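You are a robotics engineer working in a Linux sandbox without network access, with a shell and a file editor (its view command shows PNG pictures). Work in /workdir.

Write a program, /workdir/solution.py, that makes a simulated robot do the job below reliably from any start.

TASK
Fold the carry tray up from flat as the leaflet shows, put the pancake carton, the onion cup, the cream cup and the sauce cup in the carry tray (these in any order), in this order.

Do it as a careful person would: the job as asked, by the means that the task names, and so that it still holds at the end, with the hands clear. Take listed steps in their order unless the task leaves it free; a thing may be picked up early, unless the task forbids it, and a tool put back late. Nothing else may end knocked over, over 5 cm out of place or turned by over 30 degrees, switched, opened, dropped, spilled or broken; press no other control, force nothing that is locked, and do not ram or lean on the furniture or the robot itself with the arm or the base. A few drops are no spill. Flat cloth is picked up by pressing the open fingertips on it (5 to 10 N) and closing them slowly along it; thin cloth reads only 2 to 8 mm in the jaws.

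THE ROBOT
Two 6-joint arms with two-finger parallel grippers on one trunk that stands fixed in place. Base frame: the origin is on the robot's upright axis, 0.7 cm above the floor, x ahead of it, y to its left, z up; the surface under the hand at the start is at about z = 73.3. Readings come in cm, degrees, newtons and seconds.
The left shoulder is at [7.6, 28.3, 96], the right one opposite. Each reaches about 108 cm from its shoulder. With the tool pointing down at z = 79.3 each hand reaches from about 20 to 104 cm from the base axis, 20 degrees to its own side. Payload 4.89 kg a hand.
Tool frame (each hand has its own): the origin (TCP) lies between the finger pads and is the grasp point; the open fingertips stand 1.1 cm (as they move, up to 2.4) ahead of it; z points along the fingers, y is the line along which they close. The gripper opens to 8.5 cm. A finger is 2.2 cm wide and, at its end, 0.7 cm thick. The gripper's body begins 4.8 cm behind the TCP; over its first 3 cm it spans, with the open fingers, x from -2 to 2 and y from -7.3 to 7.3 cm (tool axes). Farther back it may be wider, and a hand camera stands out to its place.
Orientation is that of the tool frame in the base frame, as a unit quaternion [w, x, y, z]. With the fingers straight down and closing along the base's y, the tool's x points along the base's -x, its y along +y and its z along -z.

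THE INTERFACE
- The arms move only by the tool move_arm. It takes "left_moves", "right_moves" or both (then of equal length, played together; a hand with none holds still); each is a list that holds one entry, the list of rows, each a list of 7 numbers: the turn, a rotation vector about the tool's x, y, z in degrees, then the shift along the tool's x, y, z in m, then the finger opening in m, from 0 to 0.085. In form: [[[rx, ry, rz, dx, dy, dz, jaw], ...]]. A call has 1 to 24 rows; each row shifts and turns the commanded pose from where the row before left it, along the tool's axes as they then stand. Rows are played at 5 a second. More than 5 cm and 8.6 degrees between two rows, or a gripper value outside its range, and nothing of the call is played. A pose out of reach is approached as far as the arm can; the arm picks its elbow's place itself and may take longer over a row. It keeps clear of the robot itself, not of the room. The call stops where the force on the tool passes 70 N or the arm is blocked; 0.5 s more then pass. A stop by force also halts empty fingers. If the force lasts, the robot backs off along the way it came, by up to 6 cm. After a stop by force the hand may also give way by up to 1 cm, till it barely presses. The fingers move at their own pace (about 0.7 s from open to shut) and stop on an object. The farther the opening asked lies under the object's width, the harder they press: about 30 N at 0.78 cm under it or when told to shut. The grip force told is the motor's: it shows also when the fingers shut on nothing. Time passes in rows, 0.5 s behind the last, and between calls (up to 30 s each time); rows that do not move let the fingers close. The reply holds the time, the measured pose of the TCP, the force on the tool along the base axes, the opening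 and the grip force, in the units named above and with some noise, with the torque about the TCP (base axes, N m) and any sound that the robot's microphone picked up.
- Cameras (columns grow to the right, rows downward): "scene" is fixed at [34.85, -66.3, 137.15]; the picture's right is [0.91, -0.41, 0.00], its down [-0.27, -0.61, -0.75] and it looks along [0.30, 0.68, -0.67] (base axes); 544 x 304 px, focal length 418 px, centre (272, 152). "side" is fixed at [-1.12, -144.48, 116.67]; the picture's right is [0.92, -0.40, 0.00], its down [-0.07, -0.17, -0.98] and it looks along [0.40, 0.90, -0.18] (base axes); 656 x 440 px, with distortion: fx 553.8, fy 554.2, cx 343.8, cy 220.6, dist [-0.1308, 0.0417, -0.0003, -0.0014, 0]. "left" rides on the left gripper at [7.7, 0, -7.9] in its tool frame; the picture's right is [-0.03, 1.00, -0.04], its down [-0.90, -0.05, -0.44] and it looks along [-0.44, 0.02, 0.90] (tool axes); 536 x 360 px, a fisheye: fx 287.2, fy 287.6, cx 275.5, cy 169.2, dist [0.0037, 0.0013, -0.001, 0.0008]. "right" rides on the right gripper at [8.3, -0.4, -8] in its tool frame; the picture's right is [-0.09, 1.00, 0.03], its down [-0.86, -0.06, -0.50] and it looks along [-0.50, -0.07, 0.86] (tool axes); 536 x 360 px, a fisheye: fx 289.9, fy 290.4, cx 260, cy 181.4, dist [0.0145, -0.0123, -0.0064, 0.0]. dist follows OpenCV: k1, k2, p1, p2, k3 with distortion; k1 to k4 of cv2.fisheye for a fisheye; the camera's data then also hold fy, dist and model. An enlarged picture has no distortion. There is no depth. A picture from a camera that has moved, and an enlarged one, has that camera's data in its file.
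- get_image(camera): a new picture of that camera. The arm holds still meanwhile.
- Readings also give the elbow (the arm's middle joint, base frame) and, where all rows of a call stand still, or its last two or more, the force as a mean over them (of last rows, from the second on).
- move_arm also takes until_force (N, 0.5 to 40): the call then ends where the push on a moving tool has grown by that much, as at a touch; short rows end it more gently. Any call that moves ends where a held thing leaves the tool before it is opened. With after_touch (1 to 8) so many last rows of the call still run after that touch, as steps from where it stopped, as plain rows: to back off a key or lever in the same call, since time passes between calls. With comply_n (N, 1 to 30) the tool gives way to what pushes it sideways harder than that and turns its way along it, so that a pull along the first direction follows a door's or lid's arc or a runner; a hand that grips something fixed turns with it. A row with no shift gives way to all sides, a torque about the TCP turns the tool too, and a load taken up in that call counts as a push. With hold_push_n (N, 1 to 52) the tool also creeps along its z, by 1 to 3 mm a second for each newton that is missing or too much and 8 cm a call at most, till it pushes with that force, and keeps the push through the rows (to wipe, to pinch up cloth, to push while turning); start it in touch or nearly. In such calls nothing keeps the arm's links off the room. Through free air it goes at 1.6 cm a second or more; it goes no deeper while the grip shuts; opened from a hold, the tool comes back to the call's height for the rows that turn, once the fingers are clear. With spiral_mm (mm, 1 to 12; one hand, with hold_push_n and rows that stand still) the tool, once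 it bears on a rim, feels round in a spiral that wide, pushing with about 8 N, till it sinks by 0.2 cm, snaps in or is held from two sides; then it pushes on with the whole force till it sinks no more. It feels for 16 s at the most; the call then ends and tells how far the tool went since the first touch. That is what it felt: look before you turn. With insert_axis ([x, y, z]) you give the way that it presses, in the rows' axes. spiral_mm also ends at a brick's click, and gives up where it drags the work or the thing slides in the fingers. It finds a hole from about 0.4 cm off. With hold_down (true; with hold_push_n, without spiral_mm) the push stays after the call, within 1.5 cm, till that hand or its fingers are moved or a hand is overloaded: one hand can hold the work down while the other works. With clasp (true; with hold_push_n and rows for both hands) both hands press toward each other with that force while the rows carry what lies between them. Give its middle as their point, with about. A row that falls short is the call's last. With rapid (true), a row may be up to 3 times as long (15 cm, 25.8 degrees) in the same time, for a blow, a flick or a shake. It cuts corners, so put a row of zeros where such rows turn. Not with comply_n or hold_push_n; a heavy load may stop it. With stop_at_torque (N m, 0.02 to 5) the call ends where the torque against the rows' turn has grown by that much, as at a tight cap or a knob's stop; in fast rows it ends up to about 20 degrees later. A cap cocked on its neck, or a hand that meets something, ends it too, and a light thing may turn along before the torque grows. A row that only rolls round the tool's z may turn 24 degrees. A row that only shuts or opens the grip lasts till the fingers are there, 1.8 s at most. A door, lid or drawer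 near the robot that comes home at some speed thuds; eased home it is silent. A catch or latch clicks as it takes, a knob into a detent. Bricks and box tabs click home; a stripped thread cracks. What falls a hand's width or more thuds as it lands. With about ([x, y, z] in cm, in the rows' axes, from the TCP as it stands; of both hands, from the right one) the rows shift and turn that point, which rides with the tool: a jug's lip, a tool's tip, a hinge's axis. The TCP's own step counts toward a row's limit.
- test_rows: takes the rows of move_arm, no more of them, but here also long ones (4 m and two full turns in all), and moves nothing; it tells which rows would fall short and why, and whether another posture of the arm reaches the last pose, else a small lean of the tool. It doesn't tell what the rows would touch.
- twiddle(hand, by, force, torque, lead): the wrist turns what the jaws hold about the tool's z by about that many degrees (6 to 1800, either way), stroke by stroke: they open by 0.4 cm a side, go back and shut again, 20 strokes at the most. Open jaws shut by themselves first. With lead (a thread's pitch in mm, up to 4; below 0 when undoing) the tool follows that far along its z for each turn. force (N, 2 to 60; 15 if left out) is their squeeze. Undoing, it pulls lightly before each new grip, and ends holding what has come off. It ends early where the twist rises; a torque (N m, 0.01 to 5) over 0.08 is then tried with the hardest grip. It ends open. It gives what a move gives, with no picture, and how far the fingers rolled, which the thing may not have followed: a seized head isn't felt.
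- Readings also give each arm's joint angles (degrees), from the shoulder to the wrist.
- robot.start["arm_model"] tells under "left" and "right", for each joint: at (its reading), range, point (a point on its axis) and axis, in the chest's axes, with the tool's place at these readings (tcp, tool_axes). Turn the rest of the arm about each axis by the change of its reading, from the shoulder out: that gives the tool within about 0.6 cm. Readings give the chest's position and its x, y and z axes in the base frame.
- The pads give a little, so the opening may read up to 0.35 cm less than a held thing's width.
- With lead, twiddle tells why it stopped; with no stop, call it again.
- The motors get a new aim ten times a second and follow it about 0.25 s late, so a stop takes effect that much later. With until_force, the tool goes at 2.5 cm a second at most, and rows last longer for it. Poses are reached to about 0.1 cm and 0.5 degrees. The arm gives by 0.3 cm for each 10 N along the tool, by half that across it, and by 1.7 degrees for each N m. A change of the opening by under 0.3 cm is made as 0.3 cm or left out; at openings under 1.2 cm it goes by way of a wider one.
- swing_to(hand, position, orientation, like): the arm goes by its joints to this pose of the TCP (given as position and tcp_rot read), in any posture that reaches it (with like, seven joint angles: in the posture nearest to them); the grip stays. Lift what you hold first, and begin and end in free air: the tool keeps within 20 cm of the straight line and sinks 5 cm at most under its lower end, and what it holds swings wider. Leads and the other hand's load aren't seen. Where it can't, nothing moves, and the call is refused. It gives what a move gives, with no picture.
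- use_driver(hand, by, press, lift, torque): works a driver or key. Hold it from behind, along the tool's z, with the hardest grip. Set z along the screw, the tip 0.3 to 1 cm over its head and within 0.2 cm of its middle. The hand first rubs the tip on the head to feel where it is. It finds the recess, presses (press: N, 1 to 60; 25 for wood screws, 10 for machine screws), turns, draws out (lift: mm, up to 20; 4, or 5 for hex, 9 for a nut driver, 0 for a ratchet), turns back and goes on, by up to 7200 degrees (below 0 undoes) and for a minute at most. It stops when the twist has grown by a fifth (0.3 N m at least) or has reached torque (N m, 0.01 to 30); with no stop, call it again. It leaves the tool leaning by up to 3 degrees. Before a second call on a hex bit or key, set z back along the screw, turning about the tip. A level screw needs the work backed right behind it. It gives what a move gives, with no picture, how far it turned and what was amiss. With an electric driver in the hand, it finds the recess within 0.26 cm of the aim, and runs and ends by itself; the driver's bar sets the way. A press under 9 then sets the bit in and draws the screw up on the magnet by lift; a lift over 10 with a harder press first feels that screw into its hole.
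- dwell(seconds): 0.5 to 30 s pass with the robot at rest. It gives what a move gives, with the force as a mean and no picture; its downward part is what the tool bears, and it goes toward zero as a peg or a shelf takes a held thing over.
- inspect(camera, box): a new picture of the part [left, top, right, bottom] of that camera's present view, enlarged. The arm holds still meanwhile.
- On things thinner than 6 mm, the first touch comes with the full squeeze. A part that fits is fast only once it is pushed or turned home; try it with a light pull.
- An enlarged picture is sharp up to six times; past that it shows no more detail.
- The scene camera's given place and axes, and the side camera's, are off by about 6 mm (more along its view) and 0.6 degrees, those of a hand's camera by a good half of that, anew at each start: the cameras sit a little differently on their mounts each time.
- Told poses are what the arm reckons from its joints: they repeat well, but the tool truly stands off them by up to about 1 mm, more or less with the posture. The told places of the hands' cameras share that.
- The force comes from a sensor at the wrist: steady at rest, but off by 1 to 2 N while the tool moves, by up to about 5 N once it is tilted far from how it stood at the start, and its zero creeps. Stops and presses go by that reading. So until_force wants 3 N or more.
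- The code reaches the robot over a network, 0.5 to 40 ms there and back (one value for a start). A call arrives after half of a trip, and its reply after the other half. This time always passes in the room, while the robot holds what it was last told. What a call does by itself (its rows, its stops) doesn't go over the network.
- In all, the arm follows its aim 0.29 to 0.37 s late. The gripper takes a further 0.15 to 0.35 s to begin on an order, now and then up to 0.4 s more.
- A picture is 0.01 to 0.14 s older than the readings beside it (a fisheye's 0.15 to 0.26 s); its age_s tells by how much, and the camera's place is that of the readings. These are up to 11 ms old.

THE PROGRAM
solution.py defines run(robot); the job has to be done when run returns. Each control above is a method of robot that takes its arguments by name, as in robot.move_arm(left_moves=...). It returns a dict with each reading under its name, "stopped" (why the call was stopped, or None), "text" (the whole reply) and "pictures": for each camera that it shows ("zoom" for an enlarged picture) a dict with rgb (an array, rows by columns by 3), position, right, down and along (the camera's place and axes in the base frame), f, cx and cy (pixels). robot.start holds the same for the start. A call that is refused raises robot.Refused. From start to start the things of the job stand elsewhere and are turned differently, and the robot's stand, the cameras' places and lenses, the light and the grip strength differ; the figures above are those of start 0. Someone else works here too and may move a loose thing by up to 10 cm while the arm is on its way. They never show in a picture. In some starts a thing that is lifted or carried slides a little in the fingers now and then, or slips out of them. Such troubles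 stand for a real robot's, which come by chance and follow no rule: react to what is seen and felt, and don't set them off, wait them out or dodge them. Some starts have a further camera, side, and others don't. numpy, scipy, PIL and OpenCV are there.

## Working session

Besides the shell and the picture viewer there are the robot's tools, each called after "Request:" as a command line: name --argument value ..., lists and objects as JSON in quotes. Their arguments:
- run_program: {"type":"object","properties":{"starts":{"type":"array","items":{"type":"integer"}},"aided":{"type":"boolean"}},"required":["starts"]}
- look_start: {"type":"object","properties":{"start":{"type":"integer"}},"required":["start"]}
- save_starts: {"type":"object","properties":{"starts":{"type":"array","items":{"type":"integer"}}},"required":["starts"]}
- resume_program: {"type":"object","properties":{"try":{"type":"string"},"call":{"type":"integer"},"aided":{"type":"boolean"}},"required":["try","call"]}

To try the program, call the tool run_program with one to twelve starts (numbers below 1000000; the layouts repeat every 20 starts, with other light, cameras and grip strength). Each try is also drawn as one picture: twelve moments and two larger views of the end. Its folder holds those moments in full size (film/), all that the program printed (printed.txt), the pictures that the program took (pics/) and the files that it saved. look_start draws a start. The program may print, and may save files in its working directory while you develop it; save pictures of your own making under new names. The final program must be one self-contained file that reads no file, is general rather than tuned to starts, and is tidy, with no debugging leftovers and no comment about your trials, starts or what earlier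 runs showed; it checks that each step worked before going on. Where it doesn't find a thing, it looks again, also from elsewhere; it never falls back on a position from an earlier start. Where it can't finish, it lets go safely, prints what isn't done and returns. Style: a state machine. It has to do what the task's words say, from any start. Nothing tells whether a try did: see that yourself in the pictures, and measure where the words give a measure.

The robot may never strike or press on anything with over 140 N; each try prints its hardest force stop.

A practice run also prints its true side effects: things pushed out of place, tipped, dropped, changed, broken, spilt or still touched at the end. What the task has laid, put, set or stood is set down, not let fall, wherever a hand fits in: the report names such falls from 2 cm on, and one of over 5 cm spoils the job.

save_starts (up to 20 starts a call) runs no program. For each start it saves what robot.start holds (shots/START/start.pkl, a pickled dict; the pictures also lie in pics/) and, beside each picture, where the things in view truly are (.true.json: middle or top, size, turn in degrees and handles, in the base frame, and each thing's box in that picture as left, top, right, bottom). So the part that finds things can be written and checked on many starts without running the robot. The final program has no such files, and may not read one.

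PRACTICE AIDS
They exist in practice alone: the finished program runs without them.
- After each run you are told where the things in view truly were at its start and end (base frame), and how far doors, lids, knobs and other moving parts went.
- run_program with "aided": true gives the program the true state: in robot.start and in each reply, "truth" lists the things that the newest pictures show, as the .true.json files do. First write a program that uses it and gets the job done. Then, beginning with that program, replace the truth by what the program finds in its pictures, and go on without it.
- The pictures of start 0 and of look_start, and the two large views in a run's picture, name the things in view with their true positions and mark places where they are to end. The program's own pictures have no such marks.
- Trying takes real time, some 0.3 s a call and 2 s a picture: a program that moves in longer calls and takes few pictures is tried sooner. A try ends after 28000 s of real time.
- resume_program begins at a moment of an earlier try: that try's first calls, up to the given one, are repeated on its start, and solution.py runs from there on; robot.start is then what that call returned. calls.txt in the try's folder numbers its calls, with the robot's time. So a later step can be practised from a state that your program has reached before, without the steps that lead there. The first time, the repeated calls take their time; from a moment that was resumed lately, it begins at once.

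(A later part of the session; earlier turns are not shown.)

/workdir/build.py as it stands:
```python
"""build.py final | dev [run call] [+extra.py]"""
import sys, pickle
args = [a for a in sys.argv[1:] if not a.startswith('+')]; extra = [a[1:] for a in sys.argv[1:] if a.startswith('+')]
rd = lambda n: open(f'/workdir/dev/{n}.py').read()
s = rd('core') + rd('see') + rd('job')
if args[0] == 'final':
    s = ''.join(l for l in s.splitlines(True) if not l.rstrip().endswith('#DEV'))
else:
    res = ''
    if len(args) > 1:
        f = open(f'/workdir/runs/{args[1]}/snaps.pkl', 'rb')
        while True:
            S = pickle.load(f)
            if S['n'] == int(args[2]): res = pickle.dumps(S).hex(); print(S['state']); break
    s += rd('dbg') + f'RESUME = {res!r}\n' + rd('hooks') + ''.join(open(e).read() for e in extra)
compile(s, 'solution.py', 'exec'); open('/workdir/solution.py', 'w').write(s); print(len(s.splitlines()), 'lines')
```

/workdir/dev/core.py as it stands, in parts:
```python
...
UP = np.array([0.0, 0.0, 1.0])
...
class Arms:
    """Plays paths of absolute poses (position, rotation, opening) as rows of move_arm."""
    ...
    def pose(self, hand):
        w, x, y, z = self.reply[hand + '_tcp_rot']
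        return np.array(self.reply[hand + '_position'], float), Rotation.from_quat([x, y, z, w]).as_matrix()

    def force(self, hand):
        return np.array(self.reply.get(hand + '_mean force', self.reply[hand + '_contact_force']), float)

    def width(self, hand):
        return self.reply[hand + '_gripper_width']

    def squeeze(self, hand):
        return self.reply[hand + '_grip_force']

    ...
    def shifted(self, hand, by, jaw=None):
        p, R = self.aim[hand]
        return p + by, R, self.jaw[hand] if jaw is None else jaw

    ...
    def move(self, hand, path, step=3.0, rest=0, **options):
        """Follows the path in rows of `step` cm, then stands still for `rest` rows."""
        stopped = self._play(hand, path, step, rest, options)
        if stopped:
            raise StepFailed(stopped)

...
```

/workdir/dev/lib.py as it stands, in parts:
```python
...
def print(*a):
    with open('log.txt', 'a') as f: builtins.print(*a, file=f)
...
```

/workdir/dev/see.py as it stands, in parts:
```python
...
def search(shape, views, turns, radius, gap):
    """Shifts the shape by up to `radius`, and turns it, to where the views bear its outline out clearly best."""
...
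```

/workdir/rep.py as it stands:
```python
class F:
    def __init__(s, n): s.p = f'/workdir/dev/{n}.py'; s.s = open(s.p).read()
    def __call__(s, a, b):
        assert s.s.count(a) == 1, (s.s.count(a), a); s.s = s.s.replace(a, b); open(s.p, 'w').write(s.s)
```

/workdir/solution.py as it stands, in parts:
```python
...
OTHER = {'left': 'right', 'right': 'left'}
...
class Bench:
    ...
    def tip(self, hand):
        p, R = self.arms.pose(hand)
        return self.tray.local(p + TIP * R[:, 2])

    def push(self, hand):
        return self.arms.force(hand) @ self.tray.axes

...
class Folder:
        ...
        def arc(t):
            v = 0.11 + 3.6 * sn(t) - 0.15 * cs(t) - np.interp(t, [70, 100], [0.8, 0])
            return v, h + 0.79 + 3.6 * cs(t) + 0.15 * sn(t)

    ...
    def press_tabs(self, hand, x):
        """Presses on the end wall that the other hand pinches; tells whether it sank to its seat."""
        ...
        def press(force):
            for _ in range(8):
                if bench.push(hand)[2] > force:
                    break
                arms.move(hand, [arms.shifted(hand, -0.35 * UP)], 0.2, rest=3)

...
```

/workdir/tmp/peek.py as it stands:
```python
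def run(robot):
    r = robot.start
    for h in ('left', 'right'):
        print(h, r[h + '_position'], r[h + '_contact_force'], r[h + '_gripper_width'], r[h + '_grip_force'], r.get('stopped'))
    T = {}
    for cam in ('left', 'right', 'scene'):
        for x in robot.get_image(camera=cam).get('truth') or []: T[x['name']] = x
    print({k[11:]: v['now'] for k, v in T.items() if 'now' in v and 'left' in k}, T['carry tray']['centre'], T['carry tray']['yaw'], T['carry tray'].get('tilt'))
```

Request:
resume_program --try "043_start115" --call 191 --aided true

```text
start 115: the program ran to its end; ended at 535 s after 3 calls; force stops 0; side effects: carry is still touched; carry left side is still touched; carry left inner is still touched; picture: runs/045_start115/film.png
truly, at the start (base frame, cm): carry tray middle [59.0, -6.3, 74.0], turned -107.0 degrees; pancake carton middle [48.2, 26.0, 75.9], turned 160.0 degrees; carry tray inside top [59.5, -6.4, 74.1], turned -107.0 degrees; onion cup middle [70.1, 25.9, 75.5], turned -107.0 degrees; cream cup middle [45.5, -30.3, 75.5], turned -139.0 degrees; sauce cup middle [56.1, -33.3, 75.5], turned -101.0 degrees; carry tray left front ear middle [52.5, 8.7, 74.0], turned to 0.0 degrees (shut 90.0, open 0.0); carry tray right inner wall middle [54.0, -23.2, 74.0], turned to 0.0 degrees (shut 90.0, open 0.0); carry tray right wall top middle [54.8, -20.4, 74.0], turned to 0.0 degrees (shut 90.0, open 0.0); carry tray right outer wall middle [55.7, -17.6, 74.0], turned to 0.0 degrees (shut 90.0, open 0.0); carry tray left inner wall middle [64.1, 10.6, 74.0], turned to 0.0 degrees (shut 90.0, open 0.0); carry tray left wall top middle [63.3, 7.8, 74.0], turned to 0.0 degrees (shut 90.0, open 0.0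); carry tray right back ear middle [65.6, -21.3, 74.0], turned to 0.0 degrees (shut 90.0, open 0.0); carry tray left outer wall middle [62.4, 5.0, 74.0], turned to 0.0 degrees (shut 90.0, open 0.0); carry tray right front ear middle [45.3, -15.3, 74.0], turned to 0.0 degrees (shut 90.0, open 0.0); carry tray front wall middle [48.7, -3.2, 74.0], turned to 0.0 degrees (shut 90.0, open 0.0)
truly, at the end (base frame, cm): carry tray middle [58.7, -6.5, 74.0], turned -107.0 degrees; pancake carton middle [48.2, 26.0, 75.9], turned 160.0 degrees; carry tray inside top [59.2, -6.7, 74.1], turned -107.0 degrees; onion cup middle [70.1, 25.9, 75.5], turned -107.0 degrees; cream cup middle [45.5, -30.3, 75.5], turned -139.0 degrees; sauce cup middle [56.1, -33.3, 75.5], turned -101.0 degrees; carry tray left front ear middle [56.9, 3.3, 76.5], turned to 90.0 degrees (shut 90.0, open 0.0); carry tray right inner wall middle [56.3, -14.7, 76.6], turned to 85.6 degrees (shut 90.0, open 0.0); carry tray right outer wall middle [56.1, -15.4, 76.6], turned to 89.5 degrees (shut 90.0, open 0.0); carry tray left inner wall middle [61.2, 1.7, 77.0], turned to 121.9 degrees (shut 90.0, open 0.0); carry tray left outer wall middle [61.4, 2.3, 76.6], turned to 90.5 degrees (shut 90.0, open 0.0); carry tray right wall top middle [56.2, -15.1, 79.1], turned to 93.6 degrees (shut 90.0, open 0.0); carry tray left wall top middle [61.3, 2.0, 79.3], turned to 56.3 degrees (shut 90.0, open 0.0); carry tray right front ear middle [51.8, -13.7, 76.5], turned to 89.6 degrees (shut 90.0, open 0.0); carry tray right back ear middle [60.6, -16.4, 76.5], turned to 89.6 degrees (shut 90.0, open 0.0); carry tray left back ear middle [65.7, 0.7, 76.5], turned to 90.0 degrees (shut 90.0, open 0.0)
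truly, parts that move: carry tray left front ear turns from 90 (shut) to 0 (open) degrees: 0 at the start, -27.1 to 141.6 on the way, 90 at the end; carry tray right inner wall turns from 90 (shut) to 0 (open) degrees: 0 at the start, 0 to 132.2 on the way, 85.6 at the end; carry tray right wall top turns from 90 (shut) to 0 (open) degrees: 0 at the start, 0 to 95.1 on the way, 93.6 at the end; carry tray right outer wall turns from 90 (shut) to 0 (open) degrees: 0 at the start, 0 to 90.5 on the way, 89.5 at the end; carry tray left inner wall turns from 90 (shut) to 0 (open) degrees: 0 at the start, 0 to 138.4 on the way, 121.9 at the end; carry tray left wall top turns from 90 (shut) to 0 (open) degrees: 0 at the start, 0 to 56.3 on the way, 56.3 at the end; carry tray right back ear turns from 90 (shut) to 0 (open) degrees: 0 at the start, -27.9 to 143.6 on the way, 89.6 at the end; carry tray left outer wall turns from 90 (shut) to 0 (open) degrees: 0 at the start, -0.1 to 90.6 on the way, 90.5 at the end
left [57.26, 3.22, 77.55] [-0.6, -6.6, 2.7] 0.99 5.6 None
right [56.97, -11.62, 76.62] [0.9, 1.0, 30.2] 0.0 24.2 None
{'left front ear': 90.0, 'left inner wall': 121.9, 'left outer wall': 90.5, 'left wall top': 56.3, 'left back ear': 90.0} [58.7, -6.5, 74.0] -107.0 0
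```

Request:
resume_program --try "043_start115" --call 199 --aided true

```text
start 115: the program ran to its end; ended at 551 s after 3 calls; force stops 0; side effects: carry left side is still touched; carry left roll is still touched; carry left inner is still touched; picture: runs/046_start115/film.png
truly, at the start (base frame, cm): carry tray middle [59.0, -6.3, 74.0], turned -107.0 degrees; pancake carton middle [48.2, 26.0, 75.9], turned 160.0 degrees; carry tray inside top [59.5, -6.4, 74.1], turned -107.0 degrees; onion cup middle [70.1, 25.9, 75.5], turned -107.0 degrees; cream cup middle [45.5, -30.3, 75.5], turned -139.0 degrees; sauce cup middle [56.1, -33.3, 75.5], turned -101.0 degrees; carry tray left front ear middle [52.5, 8.7, 74.0], turned to 0.0 degrees (shut 90.0, open 0.0); carry tray right inner wall middle [54.0, -23.2, 74.0], turned to 0.0 degrees (shut 90.0, open 0.0); carry tray right wall top middle [54.8, -20.4, 74.0], turned to 0.0 degrees (shut 90.0, open 0.0); carry tray right outer wall middle [55.7, -17.6, 74.0], turned to 0.0 degrees (shut 90.0, open 0.0); carry tray left inner wall middle [64.1, 10.6, 74.0], turned to 0.0 degrees (shut 90.0, open 0.0); carry tray left wall top middle [63.3, 7.8, 74.0], turned to 0.0 degrees (shut 90.0, open 0.0); carry tray right back ear middle [65.6, -21.3, 74.0], turned to 0.0 degrees (shut 90.0, open 0.0); carry tray left outer wall middle [62.4, 5.0, 74.0], turned to 0.0 degrees (shut 90.0, open 0.0); carry tray right front ear middle [45.3, -15.3, 74.0], turned to 0.0 degrees (shut 90.0, open 0.0); carry tray front wall middle [48.7, -3.2, 74.0], turned to 0.0 degrees (shut 90.0, open 0.0)
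truly, at the end (base frame, cm): carry tray middle [58.9, -6.3, 74.2], turned -106.0 degrees; pancake carton middle [48.2, 26.0, 75.9], turned 160.0 degrees; carry tray inside top [59.4, -6.4, 74.3], turned -106.0 degrees; onion cup middle [70.1, 25.9, 75.5], turned -107.0 degrees; cream cup middle [45.5, -30.3, 75.5], turned -139.0 degrees; sauce cup middle [56.1, -33.3, 75.5], turned -101.0 degrees; carry tray left front ear middle [57.0, 3.5, 76.5], turned to 90.0 degrees (shut 90.0, open 0.0); carry tray left inner wall middle [61.4, 2.0, 76.9], turned to 118.9 degrees (shut 90.0, open 0.0); carry tray left outer wall middle [61.5, 2.6, 76.6], turned to 90.5 degrees (shut 90.0, open 0.0); carry tray left wall top middle [61.4, 2.3, 79.3], turned to 60.6 degrees (shut 90.0, open 0.0); carry tray left back ear middle [65.8, 1.0, 76.5], turned to 90.0 degrees (shut 90.0, open 0.0); carry tray back wall middle [66.8, -8.6, 76.8], turned to 88.9 degrees (shut 90.0, open 0.0); carry tray front wall middle [51.1, -4.0, 76.8], turned to 88.9 degrees (shut 90.0, open 0.0); carry tray right wall top middle [56.5, -14.8, 79.5], turned to 93.6 degrees (shut 90.0, open 0.0); carry tray right inner wall middle [56.6, -14.5, 76.9], turned to 85.6 degrees (shut 90.0, open 0.0); carry tray right outer wall middle [56.4, -15.1, 77.0], turned to 89.5 degrees (shut 90.0, open 0.0)
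truly, parts that move: carry tray left front ear turns from 90 (shut) to 0 (open) degrees: 0 at the start, 0 to 90 on the way, 90 at the end; carry tray right inner wall turns from 90 (shut) to 0 (open) degrees: 0 at the start, 0 to 85.6 on the way, 85.6 at the end; carry tray right wall top turns from 90 (shut) to 0 (open) degrees: 0 at the start, 0 to 93.6 on the way, 93.6 at the end; carry tray right outer wall turns from 90 (shut) to 0 (open) degrees: 0 at the start, 0 to 89.5 on the way, 89.5 at the end; carry tray left inner wall turns from 90 (shut) to 0 (open) degrees: 0 at the start, 0 to 124 on the way, 118.9 at the end; carry tray left wall top turns from 90 (shut) to 0 (open) degrees: 0 at the start, 0 to 60.6 on the way, 60.6 at the end; carry tray right back ear turns from 90 (shut) to 0 (open) degrees: 0 at the start, 0 to 0 on the way, 0 at the end; carry tray left outer wall turns from 90 (shut) to 0 (open) degrees: 0 at the start, 0 to 90.6 on the way, 90.5 at the end
left [57.35, 3.48, 77.49] [3.6, 1.1, 0.8] 0.92 14.0 None
right [65.24, -0.25, 81.61] [-6.0, -2.9, 31.6] 0.0 24.2 None
{'left front ear': 90.0, 'left inner wall': 118.9, 'left outer wall': 90.5, 'left wall top': 60.6, 'left back ear': 90.0} [58.9, -6.3, 74.2] -106.0 1
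```

```bash
cd /workdir && cp solution.py tmp/peek.py && python3 build.py final && ls runs | tail -n 2 && ls runs/046*/pics
```

```text
1196 lines
045_start115
046_start115
242_left.json
242_left.png
243_right.json
243_right.png
244_scene.json
244_scene.png
```

```bash
cd /workdir && python3 - <<'EOF'
import glob, re
for d in sorted(glob.glob('runs/034*') + glob.glob('runs/040*')):
    L = open(d + '/log.txt').read(); h = float(re.search(r'BLANK.*?\] \S+ \[\s*\S+\s+\S+\s+([\d.]+)', L).group(1)); out = ''
    for l in L.splitlines():
        m = re.search(r'(press_tabs|press) \[\s*(\S+)\s+(\S+)\s+([-\d.]+)\s*\] F \[\s*\S+\s+\S+\s+([-\d.]+)', l)
        if not m: continue
        z, f = float(m[4]) - h, float(m[5])
        if ' w ' in l: out += 'O' + '*' * l.count('click') + ' '
        elif z < 1: out += '%.0f/%.2f' % (f, z) + '*' * l.count('click') + ' '
        elif z > 4: out += '\n           '
    print(d[-7:], '  ', out.rstrip())
EOF
```

```text
start20    11/0.46 17/0.41 17/0.30 21/0.22** 28/0.17 33/0.03 O O 
           9/0.53 15/0.50 20/0.46 23/0.29** 29/0.23 32/0.19 36/0.13 O O
start22    9/0.48 15/0.41 20/0.25** 27/0.24 30/0.12 34/0.07 O O 
           9/0.47 15/0.45 20/0.33 24/0.24** 29/0.11 34/0.05 O O
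start24    9/0.43 16/0.40 17/0.28 22/0.21** 27/0.10 32/0.03 O O 
           8/0.43 14/0.42 19/0.37 24/0.23** 24/0.20 30/0.07 35/0.02 O O
start27    11/0.41 18/0.38 20/0.20** 21/0.16 27/0.09 31/0.01 O 39/0.00 39/-0.01 
           8/0.50 13/0.48 19/0.41 23/0.32** 24/0.26 30/0.24 O 34/0.10 34/0.10
start29    9/0.45 15/0.43 22/0.42 30/0.39 36/0.38 O** 36/0.04 36/0.04 
           10/0.39 17/0.36 20/0.13** 26/0.12 31/-0.04 O 37/-0.04 37/-0.04
start33    11/0.51 16/0.46 17/0.43 23/0.34** 25/0.27 29/0.11 36/0.10 O O 
           9/0.51 14/0.50 18/0.41 20/0.24** 25/0.23 29/0.11 34/0.11 O O
start35    10/0.53 16/0.50 17/0.41 23/0.30** 28/0.22 33/0.12 O O 
           -0/-0.01 -1/-0.32 4/-0.49 9/-0.59 16/-0.61 22/-0.64 28/-0.65 36/-0.67 O O 
           -1/0.03 -0/-0.34 -0/-0.64 5/-0.73 11/-0.74 18/-0.74 24/-0.76 30/-0.77 O 36/-0.82 36/-0.82 
           -1/-0.10 -1/-0.38 3/-0.63 6/-0.73 13/-0.76 19/-0.77 27/-0.79 33/-0.81 O O 
           -0/0.05 -1/-0.41 1/-0.62 6/-0.69 13/-0.71 19/-0.74 25/-0.76 33/-0.77 O O 
           -1/0.04 -1/-0.37 0/-0.62 6/-0.73 13/-0.75 20/-0.76 26/-0.77 32/-0.81 O 38/-0.84 38/-0.84
start37    12/0.51 18/0.40 19/0.34 25/0.23** 30/0.09 O 36/0.06 36/0.06 
           12/0.62 17/0.57 18/0.53 22/0.37** 28/0.30 33/0.20 O O
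start21    13/0.54 11/0.54 18/0.50 20/0.35** 27/0.31 29/0.13 36/0.13 O O 
           11/0.46 15/0.25** 22/0.24 2/0.12 29/0.05 37/0.04 O O
start23    13/0.44 17/0.26** 16/0.22 23/0.18 29/0.06 39/0.04 O O 
           6/0.47 11/0.44 16/0.40 20/0.25** 22/0.19 28/0.12 31/0.03 O 36/0.03 36/0.03
start25    8/0.49 14/0.45 19/0.28 24/0.24** 28/0.09 35/0.05 O O 
           10/0.50 16/0.46 18/0.41 24/0.39 30/0.36 35/0.23** O O
start26    10/0.48 17/0.40 15/0.39 22/0.26** 28/0.20 33/0.08 O O 
           10/0.41 16/0.37 15/0.37 20/0.19** 25/0.18 31/0.02 O 35/0.02 37/0.01
start28    12/0.53 20/0.51 27/0.44 34/0.39 O** 34/0.11 34/0.11 
           12/0.58 20/0.56 27/0.54 31/0.34** O 33/0.22 33/0.21
start30    11/0.49 18/0.35 22/0.26** 24/0.21 27/0.09 34/0.04 O O 
           12/0.51 18/0.48 21/0.24** 3/0.29 27/0.18 30/0.07 O 37/0.07 37/0.07
start31    9/0.46 17/0.42 23/0.30 28/0.20** 33/0.02 O O 
           10/0.47 16/0.45 20/0.35 19/0.25** 24/0.24 29/0.17 32/0.09 O O
start32    13/0.50 18/0.32** 18/0.27 24/0.22 31/0.11 O 41/0.11 41/0.12 
           8/0.33 14/0.30 17/0.10** 16/0.09 23/0.08 27/-0.11 33/-0.11 O O
start34    8/0.36 12/0.29 19/0.27 22/0.07** 30/0.05 32/-0.11 O O 
           12/0.54 16/0.49 16/0.36 22/0.32** 26/0.20 31/0.14 O 38/0.14 38/0.14
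start36    13/0.49 18/0.27** 23/0.26 28/0.14 28/0.09 34/0.09 O O 
           9/0.55 15/0.52 18/0.33** 25/0.32 28/0.12 34/0.12 O O
start38    9/0.51 15/0.49 18/0.32** 19/0.27 24/0.24 28/0.08 34/0.08 O O 
           12/0.50 17/0.32 22/0.28** 22/0.24 27/0.09 34/0.08 O O
start39    11/0.46 17/0.32 22/0.23** 28/0.07 33/0.06 O O 
           14/0.44 20/0.39 20/0.36 26/0.35 32/0.32 O** 33/0.03 33/0.02
```

```bash
cd /workdir && cat > tmp/mk.py <<'EOF'
import sys
s = open('/workdir/dev/core.py').read() + f'''
PLAN = {sys.argv[1:]!r}
def run(robot):
    A = Arms(robot)
    for step in PLAN:
        if step == 'p': A.move('right', [A.shifted('right', -0.35 * UP, 0)], 0.2, rest=3)
        else: A.move('left', [A.shifted('left', 0, float(step))], rest=3)
        T = {{x['name'][11:]: x.get('now') for x in A.reply.get('truth') or []}}
        print(step, A.force('right'), A.pose('right')[0][2], A.width('left'), A.squeeze('left'), 'clicks', A.clicks, T.get('left wall top'), T.get('left inner wall'))
'''
open('/workdir/solution.py', 'w').write(s)
EOF
python3 tmp/mk.py p p 1.25 2.0
```

```text
(no output)
```

Request:
resume_program --try "043_start115" --call 199 --aided true

```text
start 115: the program ran to its end; ended at 558 s after 4 calls; force stops 0; side effects: carry left roll is still touched; picture: runs/047_start115/film.png
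truly, at the start (base frame, cm): carry tray middle [59.0, -6.3, 74.0], turned -107.0 degrees; pancake carton middle [48.2, 26.0, 75.9], turned 160.0 degrees; carry tray inside top [59.5, -6.4, 74.1], turned -107.0 degrees; onion cup middle [70.1, 25.9, 75.5], turned -107.0 degrees; cream cup middle [45.5, -30.3, 75.5], turned -139.0 degrees; sauce cup middle [56.1, -33.3, 75.5], turned -101.0 degrees; carry tray left front ear middle [52.5, 8.7, 74.0], turned to 0.0 degrees (shut 90.0, open 0.0); carry tray right inner wall middle [54.0, -23.2, 74.0], turned to 0.0 degrees (shut 90.0, open 0.0); carry tray right wall top middle [54.8, -20.4, 74.0], turned to 0.0 degrees (shut 90.0, open 0.0); carry tray right outer wall middle [55.7, -17.6, 74.0], turned to 0.0 degrees (shut 90.0, open 0.0); carry tray left inner wall middle [64.1, 10.6, 74.0], turned to 0.0 degrees (shut 90.0, open 0.0); carry tray left wall top middle [63.3, 7.8, 74.0], turned to 0.0 degrees (shut 90.0, open 0.0); carry tray right back ear middle [65.6, -21.3, 74.0], turned to 0.0 degrees (shut 90.0, open 0.0); carry tray left outer wall middle [62.4, 5.0, 74.0], turned to 0.0 degrees (shut 90.0, open 0.0); carry tray right front ear middle [45.3, -15.3, 74.0], turned to 0.0 degrees (shut 90.0, open 0.0); carry tray front wall middle [48.7, -3.2, 74.0], turned to 0.0 degrees (shut 90.0, open 0.0)
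truly, at the end (base frame, cm): carry tray middle [59.0, -6.3, 74.2], turned -106.0 degrees; pancake carton middle [48.2, 26.0, 75.9], turned 160.0 degrees; carry tray inside top [59.5, -6.4, 74.3], turned -106.0 degrees; onion cup middle [70.1, 25.9, 75.5], turned -107.0 degrees; cream cup middle [45.5, -30.3, 75.5], turned -139.0 degrees; sauce cup middle [56.1, -33.3, 75.5], turned -101.0 degrees; carry tray left front ear middle [57.1, 3.6, 76.5], turned to 89.6 degrees (shut 90.0, open 0.0); carry tray left inner wall middle [61.4, 2.0, 76.5], turned to 85.1 degrees (shut 90.0, open 0.0); carry tray left outer wall middle [61.6, 2.7, 76.6], turned to 89.5 degrees (shut 90.0, open 0.0); carry tray left wall top middle [61.5, 2.4, 79.1], turned to 95.3 degrees (shut 90.0, open 0.0); carry tray left back ear middle [65.9, 1.1, 76.5], turned to 89.6 degrees (shut 90.0, open 0.0); carry tray back wall middle [66.9, -8.5, 76.8], turned to 89.1 degrees (shut 90.0, open 0.0); carry tray front wall middle [51.2, -4.0, 76.8], turned to 89.1 degrees (shut 90.0, open 0.0); carry tray right wall top middle [56.6, -14.8, 79.5], turned to 93.6 degrees (shut 90.0, open 0.0); carry tray right inner wall middle [56.7, -14.4, 77.0], turned to 85.6 degrees (shut 90.0, open 0.0); carry tray right outer wall middle [56.5, -15.1, 77.0], turned to 89.5 degrees (shut 90.0, open 0.0)
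truly, parts that move: carry tray left front ear turns from 90 (shut) to 0 (open) degrees: 0 at the start, 0 to 90 on the way, 89.6 at the end; carry tray right inner wall turns from 90 (shut) to 0 (open) degrees: 0 at the start, 0 to 85.6 on the way, 85.6 at the end; carry tray right wall top turns from 90 (shut) to 0 (open) degrees: 0 at the start, 0 to 93.6 on the way, 93.6 at the end; carry tray right outer wall turns from 90 (shut) to 0 (open) degrees: 0 at the start, 0 to 89.5 on the way, 89.5 at the end; carry tray left inner wall turns from 90 (shut) to 0 (open) degrees: 0 at the start, 0 to 118.9 on the way, 85.1 at the end; carry tray left wall top turns from 90 (shut) to 0 (open) degrees: 0 at the start, 0 to 95.4 on the way, 95.3 at the end; carry tray right back ear turns from 90 (shut) to 0 (open) degrees: 0 at the start, 0 to 0 on the way, 0 at the end; carry tray left outer wall turns from 90 (shut) to 0 (open) degrees: 0 at the start, 0 to 90.5 on the way, 89.5 at the end
p [-7.43 -2.16 37.66] 81.58 0.97 14.3 clicks 0 62.4 117.3
p [-8.32 -4.83 41.84] 81.38 0.97 14.5 clicks 2 81.8 98.6
1.25 [-6.4  -2.66 39.53] 81.26 1.29 0.0 clicks 2 95.4 85.1
2.0 [-5.49 -2.03 38.84] 81.26 1.96 0.1 clicks 2 95.3 85.1
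```

```bash
cd /workdir && python3 tmp/mk.py 1.25 p 2.0
```

```text
(no output)
```

Request:
resume_program --try "043_start115" --call 199 --aided true

```text
start 115: the program ran to its end; ended at 555 s after 3 calls; force stops 0; side effects: carry left roll is still touched; carry left inner is still touched; picture: runs/048_start115/film.png
truly, at the start (base frame, cm): carry tray middle [59.0, -6.3, 74.0], turned -107.0 degrees; pancake carton middle [48.2, 26.0, 75.9], turned 160.0 degrees; carry tray inside top [59.5, -6.4, 74.1], turned -107.0 degrees; onion cup middle [70.1, 25.9, 75.5], turned -107.0 degrees; cream cup middle [45.5, -30.3, 75.5], turned -139.0 degrees; sauce cup middle [56.1, -33.3, 75.5], turned -101.0 degrees; carry tray left front ear middle [52.5, 8.7, 74.0], turned to 0.0 degrees (shut 90.0, open 0.0); carry tray right inner wall middle [54.0, -23.2, 74.0], turned to 0.0 degrees (shut 90.0, open 0.0); carry tray right wall top middle [54.8, -20.4, 74.0], turned to 0.0 degrees (shut 90.0, open 0.0); carry tray right outer wall middle [55.7, -17.6, 74.0], turned to 0.0 degrees (shut 90.0, open 0.0); carry tray left inner wall middle [64.1, 10.6, 74.0], turned to 0.0 degrees (shut 90.0, open 0.0); carry tray left wall top middle [63.3, 7.8, 74.0], turned to 0.0 degrees (shut 90.0, open 0.0); carry tray right back ear middle [65.6, -21.3, 74.0], turned to 0.0 degrees (shut 90.0, open 0.0); carry tray left outer wall middle [62.4, 5.0, 74.0], turned to 0.0 degrees (shut 90.0, open 0.0); carry tray right front ear middle [45.3, -15.3, 74.0], turned to 0.0 degrees (shut 90.0, open 0.0); carry tray front wall middle [48.7, -3.2, 74.0], turned to 0.0 degrees (shut 90.0, open 0.0)
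truly, at the end (base frame, cm): carry tray middle [58.9, -6.3, 74.2], turned -106.0 degrees; pancake carton middle [48.2, 26.0, 75.9], turned 160.0 degrees; carry tray inside top [59.4, -6.4, 74.3], turned -106.0 degrees; onion cup middle [70.1, 25.9, 75.5], turned -107.0 degrees; cream cup middle [45.5, -30.3, 75.5], turned -139.0 degrees; sauce cup middle [56.1, -33.3, 75.5], turned -101.0 degrees; carry tray left front ear middle [57.1, 3.6, 76.5], turned to 89.6 degrees (shut 90.0, open 0.0); carry tray left inner wall middle [61.3, 1.8, 76.8], turned to 104.8 degrees (shut 90.0, open 0.0); carry tray left outer wall middle [61.5, 2.6, 76.6], turned to 89.5 degrees (shut 90.0, open 0.0); carry tray left wall top middle [61.5, 2.4, 79.3], turned to 70.7 degrees (shut 90.0, open 0.0); carry tray left back ear middle [65.8, 1.0, 76.5], turned to 89.6 degrees (shut 90.0, open 0.0); carry tray front wall middle [51.1, -4.0, 76.7], turned to 88.9 degrees (shut 90.0, open 0.0); carry tray back wall middle [66.8, -8.6, 76.7], turned to 88.9 degrees (shut 90.0, open 0.0); carry tray right wall top middle [56.5, -14.8, 79.5], turned to 93.6 degrees (shut 90.0, open 0.0); carry tray right inner wall middle [56.6, -14.5, 76.9], turned to 85.6 degrees (shut 90.0, open 0.0); carry tray right outer wall middle [56.4, -15.2, 76.9], turned to 89.5 degrees (shut 90.0, open 0.0)
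truly, parts that move: carry tray left front ear turns from 90 (shut) to 0 (open) degrees: 0 at the start, 0 to 90 on the way, 89.6 at the end; carry tray right inner wall turns from 90 (shut) to 0 (open) degrees: 0 at the start, 0 to 85.6 on the way, 85.6 at the end; carry tray right wall top turns from 90 (shut) to 0 (open) degrees: 0 at the start, 0 to 93.6 on the way, 93.6 at the end; carry tray right outer wall turns from 90 (shut) to 0 (open) degrees: 0 at the start, 0 to 89.5 on the way, 89.5 at the end; carry tray left inner wall turns from 90 (shut) to 0 (open) degrees: 0 at the start, 0 to 118.9 on the way, 104.8 at the end; carry tray left wall top turns from 90 (shut) to 0 (open) degrees: 0 at the start, 0 to 70.7 on the way, 70.7 at the end; carry tray right back ear turns from 90 (shut) to 0 (open) degrees: 0 at the start, 0 to 0 on the way, 0 at the end; carry tray left outer wall turns from 90 (shut) to 0 (open) degrees: 0 at the start, 0 to 90.5 on the way, 89.5 at the end
1.25 [-5.28 -2.61 29.71] 81.52 1.36 1.6 clicks 0 70.7 104.8
p [-6.96 -1.76 35.51] 81.5 1.31 1.4 clicks 0 70.7 104.8
2.0 [-6.87 -1.66 35.44] 81.5 2.0 0.1 clicks 0 70.7 104.8
```

```bash
cd /workdir && python3 - <<'EOF'
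s = open('/workdir/dev/core.py').read() + '''
def run(robot):
    A = Arms(robot)
    def show(tag):
        T = {x['name']: x for x in A.reply.get('truth') or []}
        print(tag, A.pose('right')[0], A.force('left'), A.width('left'), A.squeeze('left'), T['carry tray']['centre'], T['carry tray']['yaw'], [T.get('carry tray left ' + k, {}).get('now') for k in ('outer wall', 'wall top', 'inner wall')])
    A.move('left', [A.shifted('left', 0, 2.0)], rest=1); show('before')
    A.move('left', [A.shifted('left', 0, j) for j in np.linspace(2.4, 6, 10)], rest=3); show('open')
    A.move('left', [A.shifted('left', 7 * UP)], 0.8, rest=3); show('up')
'''
open('/workdir/solution.py', 'w').write(s)
EOF
```

```text
(no output)
```

Request:
resume_program --try "043_start115" --call 204 --aided true

```text
start 115: the program ran to its end; ended at 570 s after 3 calls; force stops 0; side effects: none; picture: runs/049_start115/film.png
truly, at the start (base frame, cm): carry tray middle [59.0, -6.3, 74.0], turned -107.0 degrees; pancake carton middle [48.2, 26.0, 75.9], turned 160.0 degrees; carry tray inside top [59.5, -6.4, 74.1], turned -107.0 degrees; onion cup middle [70.1, 25.9, 75.5], turned -107.0 degrees; cream cup middle [45.5, -30.3, 75.5], turned -139.0 degrees; sauce cup middle [56.1, -33.3, 75.5], turned -101.0 degrees; carry tray left front ear middle [52.5, 8.7, 74.0], turned to 0.0 degrees (shut 90.0, open 0.0); carry tray right inner wall middle [54.0, -23.2, 74.0], turned to 0.0 degrees (shut 90.0, open 0.0); carry tray right wall top middle [54.8, -20.4, 74.0], turned to 0.0 degrees (shut 90.0, open 0.0); carry tray right outer wall middle [55.7, -17.6, 74.0], turned to 0.0 degrees (shut 90.0, open 0.0); carry tray left inner wall middle [64.1, 10.6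, 74.0], turned to 0.0 degrees (shut 90.0, open 0.0); carry tray left wall top middle [63.3, 7.8, 74.0], turned to 0.0 degrees (shut 90.0, open 0.0); carry tray right back ear middle [65.6, -21.3, 74.0], turned to 0.0 degrees (shut 90.0, open 0.0); carry tray left outer wall middle [62.4, 5.0, 74.0], turned to 0.0 degrees (shut 90.0, open 0.0); carry tray right front ear middle [45.3, -15.3, 74.0], turned to 0.0 degrees (shut 90.0, open 0.0); carry tray front wall middle [48.7, -3.2, 74.0], turned to 0.0 degrees (shut 90.0, open 0.0)
truly, at the end (base frame, cm): carry tray middle [58.8, -6.8, 74.0], turned -106.0 degrees; pancake carton middle [48.2, 26.0, 75.9], turned 160.0 degrees; carry tray inside top [59.2, -7.0, 74.1], turned -106.0 degrees; onion cup middle [70.1, 25.9, 75.5], turned -107.0 degrees; cream cup middle [45.5, -30.3, 75.5], turned -139.0 degrees; sauce cup middle [56.1, -33.3, 75.5], turned -101.0 degrees; carry tray left inner wall middle [61.4, 2.6, 79.2], turned to 78.8 degrees (shut 90.0, open 0.0); carry tray left wall top middle [62.1, 5.1, 78.4], turned to 39.4 degrees (shut 90.0, open 0.0); carry tray left front ear middle [56.8, 3.1, 76.5], turned to 87.0 degrees (shut 90.0, open 0.0); carry tray right wall top middle [56.3, -15.4, 79.1], turned to 93.6 degrees (shut 90.0, open 0.0); carry tray left outer wall middle [61.7, 3.6, 76.0], turned to 52.2 degrees (shut 90.0, open 0.0); carry tray right inner wall middle [56.4, -15.1, 76.6], turned to 85.6 degrees (shut 90.0, open 0.0); carry tray right outer wall middle [56.2, -15.7, 76.6], turned to 89.5 degrees (shut 90.0, open 0.0); carry tray left back ear middle [65.6, 0.6, 76.5], turned to 87.0 degrees (shut 90.0, open 0.0); carry tray front wall middle [50.9, -4.6, 76.6], turned to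 88.9 degrees (shut 90.0, open 0.0); carry tray back wall middle [66.7, -9.1, 76.6], turned to 88.9 degrees (shut 90.0, open 0.0)
truly, parts that move: carry tray left front ear turns from 90 (shut) to 0 (open) degrees: 0 at the start, 0 to 90 on the way, 87 at the end; carry tray right inner wall turns from 90 (shut) to 0 (open) degrees: 0 at the start, 0 to 85.6 on the way, 85.6 at the end; carry tray right wall top turns from 90 (shut) to 0 (open) degrees: 0 at the start, 0 to 93.6 on the way, 93.6 at the end; carry tray right outer wall turns from 90 (shut) to 0 (open) degrees: 0 at the start, 0 to 89.5 on the way, 89.5 at the end; carry tray left inner wall turns from 90 (shut) to 0 (open) degrees: 0 at the start, 0 to 118.9 on the way, 78.8 at the end; carry tray left wall top turns from 90 (shut) to 0 (open) degrees: 0 at the start, 0 to 70.9 on the way, 39.4 at the end; carry tray right back ear turns from 90 (shut) to 0 (open) degrees: 0 at the start, 0 to 0 on the way, 0 at the end; carry tray left outer wall turns from 90 (shut) to 0 (open) degrees: 0 at the start, 0 to 90.5 on the way, 52.2 at the end
before [ 57.32 -11.04  85.91] [ 0.21 -0.18  0.3 ] 2.0 1.8 [58.9, -5.9, 74.0] -107.0 [89.0, 57.9, 107.4]
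open [ 57.33 -11.04  85.9 ] [ 0.13 -0.27  0.5 ] 5.96 0.1 [58.8, -6.7, 74.0] -106.0 [55.4, 39.4, 78.9]
up [ 57.32 -11.04  85.9 ] [ 0.35 -0.26  0.21] 5.96 0.1 [58.8, -6.8, 74.0] -106.0 [52.2, 39.4, 78.8]
```

```bash
cd /workdir && python3 - <<'EOF'
from rep import F
r=F('job')
r("""        clicks, (v, z) = arms.clicks, arc(140)
""","""        arms.clicks, (v, z) = 0, arc(140)
""")
r("""        seated = self.press_tabs(OTHER[hand], -x)
""","""        seated = self.press_tabs(OTHER[hand], -x)
        if not seated:
            arms.move(hand, [arms.shifted(hand, 0, jaw) for jaw in np.linspace(2.4, 6, 10)], rest=3)
""")
r("if tray.folds['outer', e] < 82 or not (seated or arms.clicks >= clicks + 2):","if tray.folds['outer', e] < 82 or not seated:")
r('''tells whether it sank to its seat."""''','''tells whether it clicked or sank to its seat."""''')
r("""        def press(force):
            for _ in range(8):
                if bench.push(hand)[2] > force:
""","""        def press():
            for _ in range(10):
                if bench.push(hand)[2] > (31 if arms.clicks >= 2 else 46):
""")
r("        press(30)\n","        press()\n")
r("        press(32)\n","        press()\n")
r("""        seated = bench.push(hand)[2] > 25 and abs(bench.tip(hand)[2] - tray.h) < 0.25
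""","""        sunk = bench.push(hand)[2] > 25 and abs(bench.tip(hand)[2] - tray.h) < 0.25
""")
r("""        return seated
""","""        return sunk or arms.clicks >= 2
""")
EOF
python3 build.py final; cp solution.py tmp/final_v2.py; diff tmp/final_v1.py solution.py
```

```text
1198 lines
836c836
<         clicks, (v, z) = arms.clicks, arc(140)
---
>         arms.clicks, (v, z) = 0, arc(140)
842a843,844
>         if not seated:
>             arms.move(hand, [arms.shifted(hand, 0, jaw) for jaw in np.linspace(2.4, 6, 10)], rest=3)
845c847
<         if tray.folds['outer', e] < 82 or not (seated or arms.clicks >= clicks + 2):
---
>         if tray.folds['outer', e] < 82 or not seated:
849c851
<         """Presses on the end wall that the other hand pinches; tells whether it sank to its seat."""
---
>         """Presses on the end wall that the other hand pinches; tells whether it clicked or sank to its seat."""
857,859c859,861
<         def press(force):
<             for _ in range(8):
<                 if bench.push(hand)[2] > force:
---
>         def press():
>             for _ in range(10):
>                 if bench.push(hand)[2] > (31 if arms.clicks >= 2 else 46):
867c869
<         press(30)
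---
>         press()
869c871
<         press(32)
---
>         press()
871c873
<         seated = bench.push(hand)[2] > 25 and abs(bench.tip(hand)[2] - tray.h) < 0.25
---
>         sunk = bench.push(hand)[2] > 25 and abs(bench.tip(hand)[2] - tray.h) < 0.25
874c876
<         return seated
---
>         return sunk or arms.clicks >= 2
```

Request:
run_program --starts '[203,206,210,211,212,214,216,218,208,215,209,202]'

```text
start 203: the program ran to its end; ended at 734 s after 304 calls; force stops 0; side effects: none; picture: runs/050_start203/film.png
truly, at the start (base frame, cm): carry tray middle [59.8, -17.8, 73.8], turned 103.0 degrees; pancake carton middle [65.2, 5.3, 75.8], turned 155.0 degrees; carry tray inside top [59.4, -17.8, 74.0], turned 103.0 degrees; onion cup middle [78.7, 10.9, 75.5], turned -92.0 degrees; cream cup middle [49.0, -46.0, 75.5], turned -109.0 degrees; sauce cup middle [60.4, -51.6, 75.5], turned -115.0 degrees; carry tray left back ear middle [53.0, -32.3, 73.8], turned to 0.0 degrees (shut 90.0, open 0.0); carry tray right inner wall middle [55.9, -0.3, 73.8], turned to 0.0 degrees (shut 90.0, open 0.0); carry tray right wall top middle [56.5, -3.1, 73.8], turned to 0.0 degrees (shut 90.0, open 0.0); carry tray right outer wall middle [57.2, -5.8, 73.8], turned to 0.0 degrees (shut 90.0, open 0.0); carry tray right front ear middle [66.7, -3.2, 73.8], turned to 0.0 degrees (shut 90.0, open 0.0); carry tray right back ear middle [47.4, -7.5, 73.8], turned to 0.0 degrees (shut 90.0, open 0.0); carry tray left inner wall middle [63.8, -35.2, 73.8], turned to 0.0 degrees (shut 90.0, open 0.0); carry tray left wall top middle [63.2, -32.4, 73.8], turned to 0.0 degrees (shut 90.0, open 0.0); carry tray left outer wall middle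 [62.5, -29.7, 73.8], turned to 0.0 degrees (shut 90.0, open 0.0); carry tray back wall middle [50.1, -20.0, 73.8], turned to 0.0 degrees (shut 90.0, open 0.0)
truly, at the end (base frame, cm): carry tray middle [59.7, -17.6, 73.8], turned 101.0 degrees; pancake carton middle [57.8, -20.6, 76.1], turned 102.0 degrees; carry tray inside top [59.3, -17.7, 74.0], turned 101.0 degrees; onion cup middle [56.4, -13.4, 75.8], turned -146.0 degrees; cream cup middle [62.2, -13.5, 75.8], turned -133.0 degrees; sauce cup middle [63.9, -20.4, 75.8], turned -139.0 degrees; carry tray left wall top middle [61.5, -26.8, 78.8], turned to 93.4 degrees (shut 90.0, open 0.0); carry tray right wall top middle [57.9, -8.4, 78.8], turned to 93.7 degrees (shut 90.0, open 0.0); carry tray left outer wall middle [61.6, -27.1, 76.4], turned to 89.4 degrees (shut 90.0, open 0.0); carry tray right outer wall middle [57.8, -8.0, 76.4], turned to 89.4 degrees (shut 90.0, open 0.0); carry tray left back ear middle [57.4, -27.6, 76.3], turned to 89.6 degrees (shut 90.0, open 0.0); carry tray right back ear middle [53.7, -9.2, 76.3], turned to 89.6 degrees (shut 90.0, open 0.0); carry tray left inner wall middle [61.5, -26.4, 76.3], turned to 85.8 degrees (shut 90.0, open 0.0); carry tray right inner wall middle [57.9, -8.7, 76.3], turned to 85.5 degrees (shut 90.0, open 0.0); carry tray left front ear middle [65.6, -26.0, 76.3], turned to 89.6 degrees (shut 90.0, open 0.0); carry tray right front ear middle [62.0, -7.5, 76.3], turned to 89.6 degrees (shut 90.0, open 0.0)
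truly, parts that move: carry tray left back ear turns from 90 (shut) to 0 (open) degrees: 0 at the start, -26.7 to 142.3 on the way, 89.6 at the end; carry tray right inner wall turns from 90 (shut) to 0 (open) degrees: 0 at the start, 0 to 136.4 on the way, 85.5 at the end; carry tray right wall top turns from 90 (shut) to 0 (open) degrees: 0 at the start, 0 to 95.2 on the way, 93.7 at the end; carry tray right outer wall turns from 90 (shut) to 0 (open) degrees: 0 at the start, -0.1 to 90.6 on the way, 89.4 at the end; carry tray right front ear turns from 90 (shut) to 0 (open) degrees: 0 at the start, -27.9 to 143.1 on the way, 89.6 at the end; carry tray right back ear turns from 90 (shut) to 0 (open) degrees: 0 at the start, -26.7 to 143.9 on the way, 89.6 at the end; carry tray left inner wall turns from 90 (shut) to 0 (open) degrees: 0 at the start, 0 to 139.6 on the way, 85.8 at the end; carry tray left wall top turns from 90 (shut) to 0 (open) degrees: 0 at the start, 0 to 95.5 on the way, 93.4 at the end

start 206: the program ran to its end; ended at 719 s after 290 calls; force stops 0; side effects: none; picture: runs/050_start206/film.png
truly, at the start (base frame, cm): carry tray middle [52.5, 0.0, 74.4], turned -91.0 degrees; pancake carton middle [45.8, 33.5, 76.3], turned 147.0 degrees; carry tray inside top [52.9, 0.0, 74.6], turned -91.0 degrees; onion cup middle [57.8, 34.6, 75.9], turned -116.0 degrees; cream cup middle [45.4, -27.5, 75.9], turned -41.0 degrees; sauce cup middle [64.7, -25.7, 75.9], turned -94.0 degrees; carry tray right wall top middle [52.2, -14.6, 74.4], turned to 0.0 degrees (shut 90.0, open 0.0); carry tray right inner wall middle [52.2, -17.4, 74.4], turned to 0.0 degrees (shut 90.0, open 0.0); carry tray right outer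 wall middle [52.3, -11.8, 74.4], turned to 0.0 degrees (shut 90.0, open 0.0); carry tray left inner wall middle [52.8, 17.4, 74.4], turned to 0.0 degrees (shut 90.0, open 0.0); carry tray right back ear middle [62.4, -12.6, 74.4], turned to 0.0 degrees (shut 90.0, open 0.0); carry tray left wall top middle [52.7, 14.7, 74.4], turned to 0.0 degrees (shut 90.0, open 0.0); carry tray left back ear middle [62.9, 12.3, 74.4], turned to 0.0 degrees (shut 90.0, open 0.0); carry tray right front ear middle [42.1, -12.2, 74.4], turned to 0.0 degrees (shut 90.0, open 0.0); carry tray left outer wall middle [52.7, 11.9, 74.4], turned to 0.0 degrees (shut 90.0, open 0.0); carry tray back wall middle [62.8, -0.1, 74.4], turned to 0.0 degrees (shut 90.0, open 0.0)
truly, at the end (base frame, cm): carry tray middle [52.5, -0.1, 74.4], turned -90.0 degrees; pancake carton middle [50.1, -2.8, 76.6], turned 91.0 degrees; carry tray inside top [52.9, -0.1, 74.6], turned -90.0 degrees; onion cup middle [50.2, 4.8, 76.2], turned -175.0 degrees; cream cup middle [55.9, 3.6, 76.2], turned -68.0 degrees; sauce cup middle [56.2, -3.6, 76.2], turned -124.0 degrees; carry tray right wall top middle [52.6, -9.1, 79.4], turned to 93.6 degrees (shut 90.0, open 0.0); carry tray left wall top middle [52.4, 8.9, 79.4], turned to 93.4 degrees (shut 90.0, open 0.0); carry tray right outer wall middle [52.6, -9.5, 76.9], turned to 89.4 degrees (shut 90.0, open 0.0); carry tray left outer wall middle [52.4, 9.2, 76.9], turned to 89.4 degrees (shut 90.0, open 0.0); carry tray right front ear middle [48.2, -9.2, 76.8], turned to 89.6 degrees (shut 90.0, open 0.0); carry tray right inner wall middle [52.6, -8.8, 76.9], turned to 85.5 degrees (shut 90.0, open 0.0); carry tray left front ear middle [48.1, 8.9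, 76.8], turned to 89.6 degrees (shut 90.0, open 0.0); carry tray left inner wall middle [52.5, 8.5, 76.9], turned to 85.7 degrees (shut 90.0, open 0.0); carry tray right back ear middle [57.0, -9.1, 76.8], turned to 89.6 degrees (shut 90.0, open 0.0); carry tray left back ear middle [56.8, 8.9, 76.8], turned to 89.6 degrees (shut 90.0, open 0.0)
truly, parts that move: carry tray right wall top turns from 90 (shut) to 0 (open) degrees: 0 at the start, 0 to 95.3 on the way, 93.6 at the end; carry tray right inner wall turns from 90 (shut) to 0 (open) degrees: 0 at the start, 0 to 131.8 on the way, 85.5 at the end; carry tray right outer wall turns from 90 (shut) to 0 (open) degrees: 0 at the start, 0 to 90.5 on the way, 89.4 at the end; carry tray left inner wall turns from 90 (shut) to 0 (open) degrees: 0 at the start, 0 to 138.5 on the way, 85.7 at the end; carry tray right back ear turns from 90 (shut) to 0 (open) degrees: 0 at the start, -25 to 144.4 on the way, 89.6 at the end; carry tray left wall top turns from 90 (shut) to 0 (open) degrees: 0 at the start, -0.2 to 95.2 on the way, 93.4 at the end; carry tray left back ear turns from 90 (shut) to 0 (open) degrees: 0 at the start, -25 to 143.7 on the way, 89.6 at the end; carry tray right front ear turns from 90 (shut) to 0 (open) degrees: 0 at the start, -27.2 to 142.8 on the way, 89.6 at the end

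start 210: the program ran to its end; ended at 817 s after 331 calls; force stops 0; side effects: none; picture: runs/050_start210/film.png
truly, at the start (base frame, cm): carry tray middle [56.5, 5.5, 73.9], turned -92.0 degrees; pancake carton middle [48.3, 36.7, 75.7], turned -96.0 degrees; carry tray inside top [56.9, 5.4, 74.1], turned -92.0 degrees; onion cup middle [60.6, 41.0, 75.5], turned -68.0 degrees; cream cup middle [51.0, -17.3, 75.5], turned -49.0 degrees; sauce cup middle [72.0, -15.9, 75.5], turned -72.0 degrees; carry tray right inner wall middle [55.8, -12.4, 73.9], turned to 0.0 degrees (shut 90.0, open 0.0); carry tray right wall top middle [55.9, -9.7, 73.9], turned to 0.0 degrees (shut 90.0, open 0.0); carry tray right outer wall middle [56.0, -7.0, 73.9], turned to 0.0 degrees (shut 90.0, open 0.0); carry tray right front ear middle [45.8, -7.3, 73.9], turned to 0.0 degrees (shut 90.0, open 0.0); carry tray right back ear middle [66.1, -8.1, 73.9], turned to 0.0 degrees (shut 90.0, open 0.0); carry tray left inner wall middle [57.2, 23.3, 73.9], turned to 0.0 degrees (shut 90.0, open 0.0); carry tray left wall top middle [57.1, 20.7, 73.9], turned to 0.0 degrees (shut 90.0, open 0.0); carry tray front wall middle [46.2, 5.9, 73.9], turned to 0.0 degrees (shut 90.0, open 0.0); carry tray left front ear middle [46.9, 19.1, 73.9], turned to 0.0 degrees (shut 90.0, open 0.0); carry tray left outer wall middle [57.0, 17.9, 73.9], turned to 0.0 degrees (shut 90.0, open 0.0)
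truly, at the end (base frame, cm): carry tray middle [56.2, 5.4, 73.9], turned -91.0 degrees; pancake carton middle [53.4, 2.3, 76.0], turned -91.0 degrees; carry tray inside top [56.6, 5.4, 74.1], turned -91.0 degrees; onion cup middle [53.5, 10.5, 75.8], turned -133.0 degrees; cream cup middle [59.6, 9.5, 75.8], turned -80.0 degrees; sauce cup middle [59.8, 1.6, 75.8], turned -102.0 degrees; carry tray right wall top middle [56.1, -4.4, 78.7], turned to 93.6 degrees (shut 90.0, open 0.0); carry tray left wall top middle [56.3, 15.1, 78.7], turned to 93.3 degrees (shut 90.0, open 0.0); carry tray right outer wall middle [56.1, -4.7, 76.4], turned to 89.4 degrees (shut 90.0, open 0.0); carry tray left outer wall middle [56.3, 15.5, 76.4], turned to 89.4 degrees (shut 90.0, open 0.0); carry tray right front ear middle [51.7, -4.3, 76.3], turned to 89.6 degrees (shut 90.0, open 0.0); carry tray right inner wall middle [56.1, -4.0, 76.3], turned to 85.6 degrees (shut 90.0, open 0.0); carry tray left front ear middle [52.0, 15.2, 76.3], turned to 89.6 degrees (shut 90.0, open 0.0); carry tray left inner wall middle [56.3, 14.8, 76.3], turned to 85.8 degrees (shut 90.0, open 0.0); carry tray right back ear middle [60.5, -4.4, 76.3], turned to 89.6 degrees (shut 90.0, open 0.0); carry tray left back ear middle [60.7, 15.1, 76.3], turned to 89.6 degrees (shut 90.0, open 0.0)
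truly, parts that move: carry tray right inner wall turns from 90 (shut) to 0 (open) degrees: 0 at the start, 0 to 133.4 on the way, 85.6 at the end; carry tray right wall top turns from 90 (shut) to 0 (open) degrees: 0 at the start, 0 to 95.1 on the way, 93.6 at the end; carry tray right outer wall turns from 90 (shut) to 0 (open) degrees: 0 at the start, 0 to 90.6 on the way, 89.4 at the end; carry tray right front ear turns from 90 (shut) to 0 (open) degrees: 0 at the start, -23.6 to 143.9 on the way, 89.6 at the end; carry tray right back ear turns from 90 (shut) to 0 (open) degrees: 0 at the start, -24.5 to 143 on the way, 89.6 at the end; carry tray left inner wall turns from 90 (shut) to 0 (open) degrees: 0 at the start, 0 to 140.5 on the way, 85.8 at the end; carry tray left wall top turns from 90 (shut) to 0 (open) degrees: 0 at the start, 0 to 95.1 on the way, 93.3 at the end; carry tray front wall turns from 90 (shut) to 0 (open) degrees: 0 at the start, 0 to 144.5 on the way, 89.4 at the end

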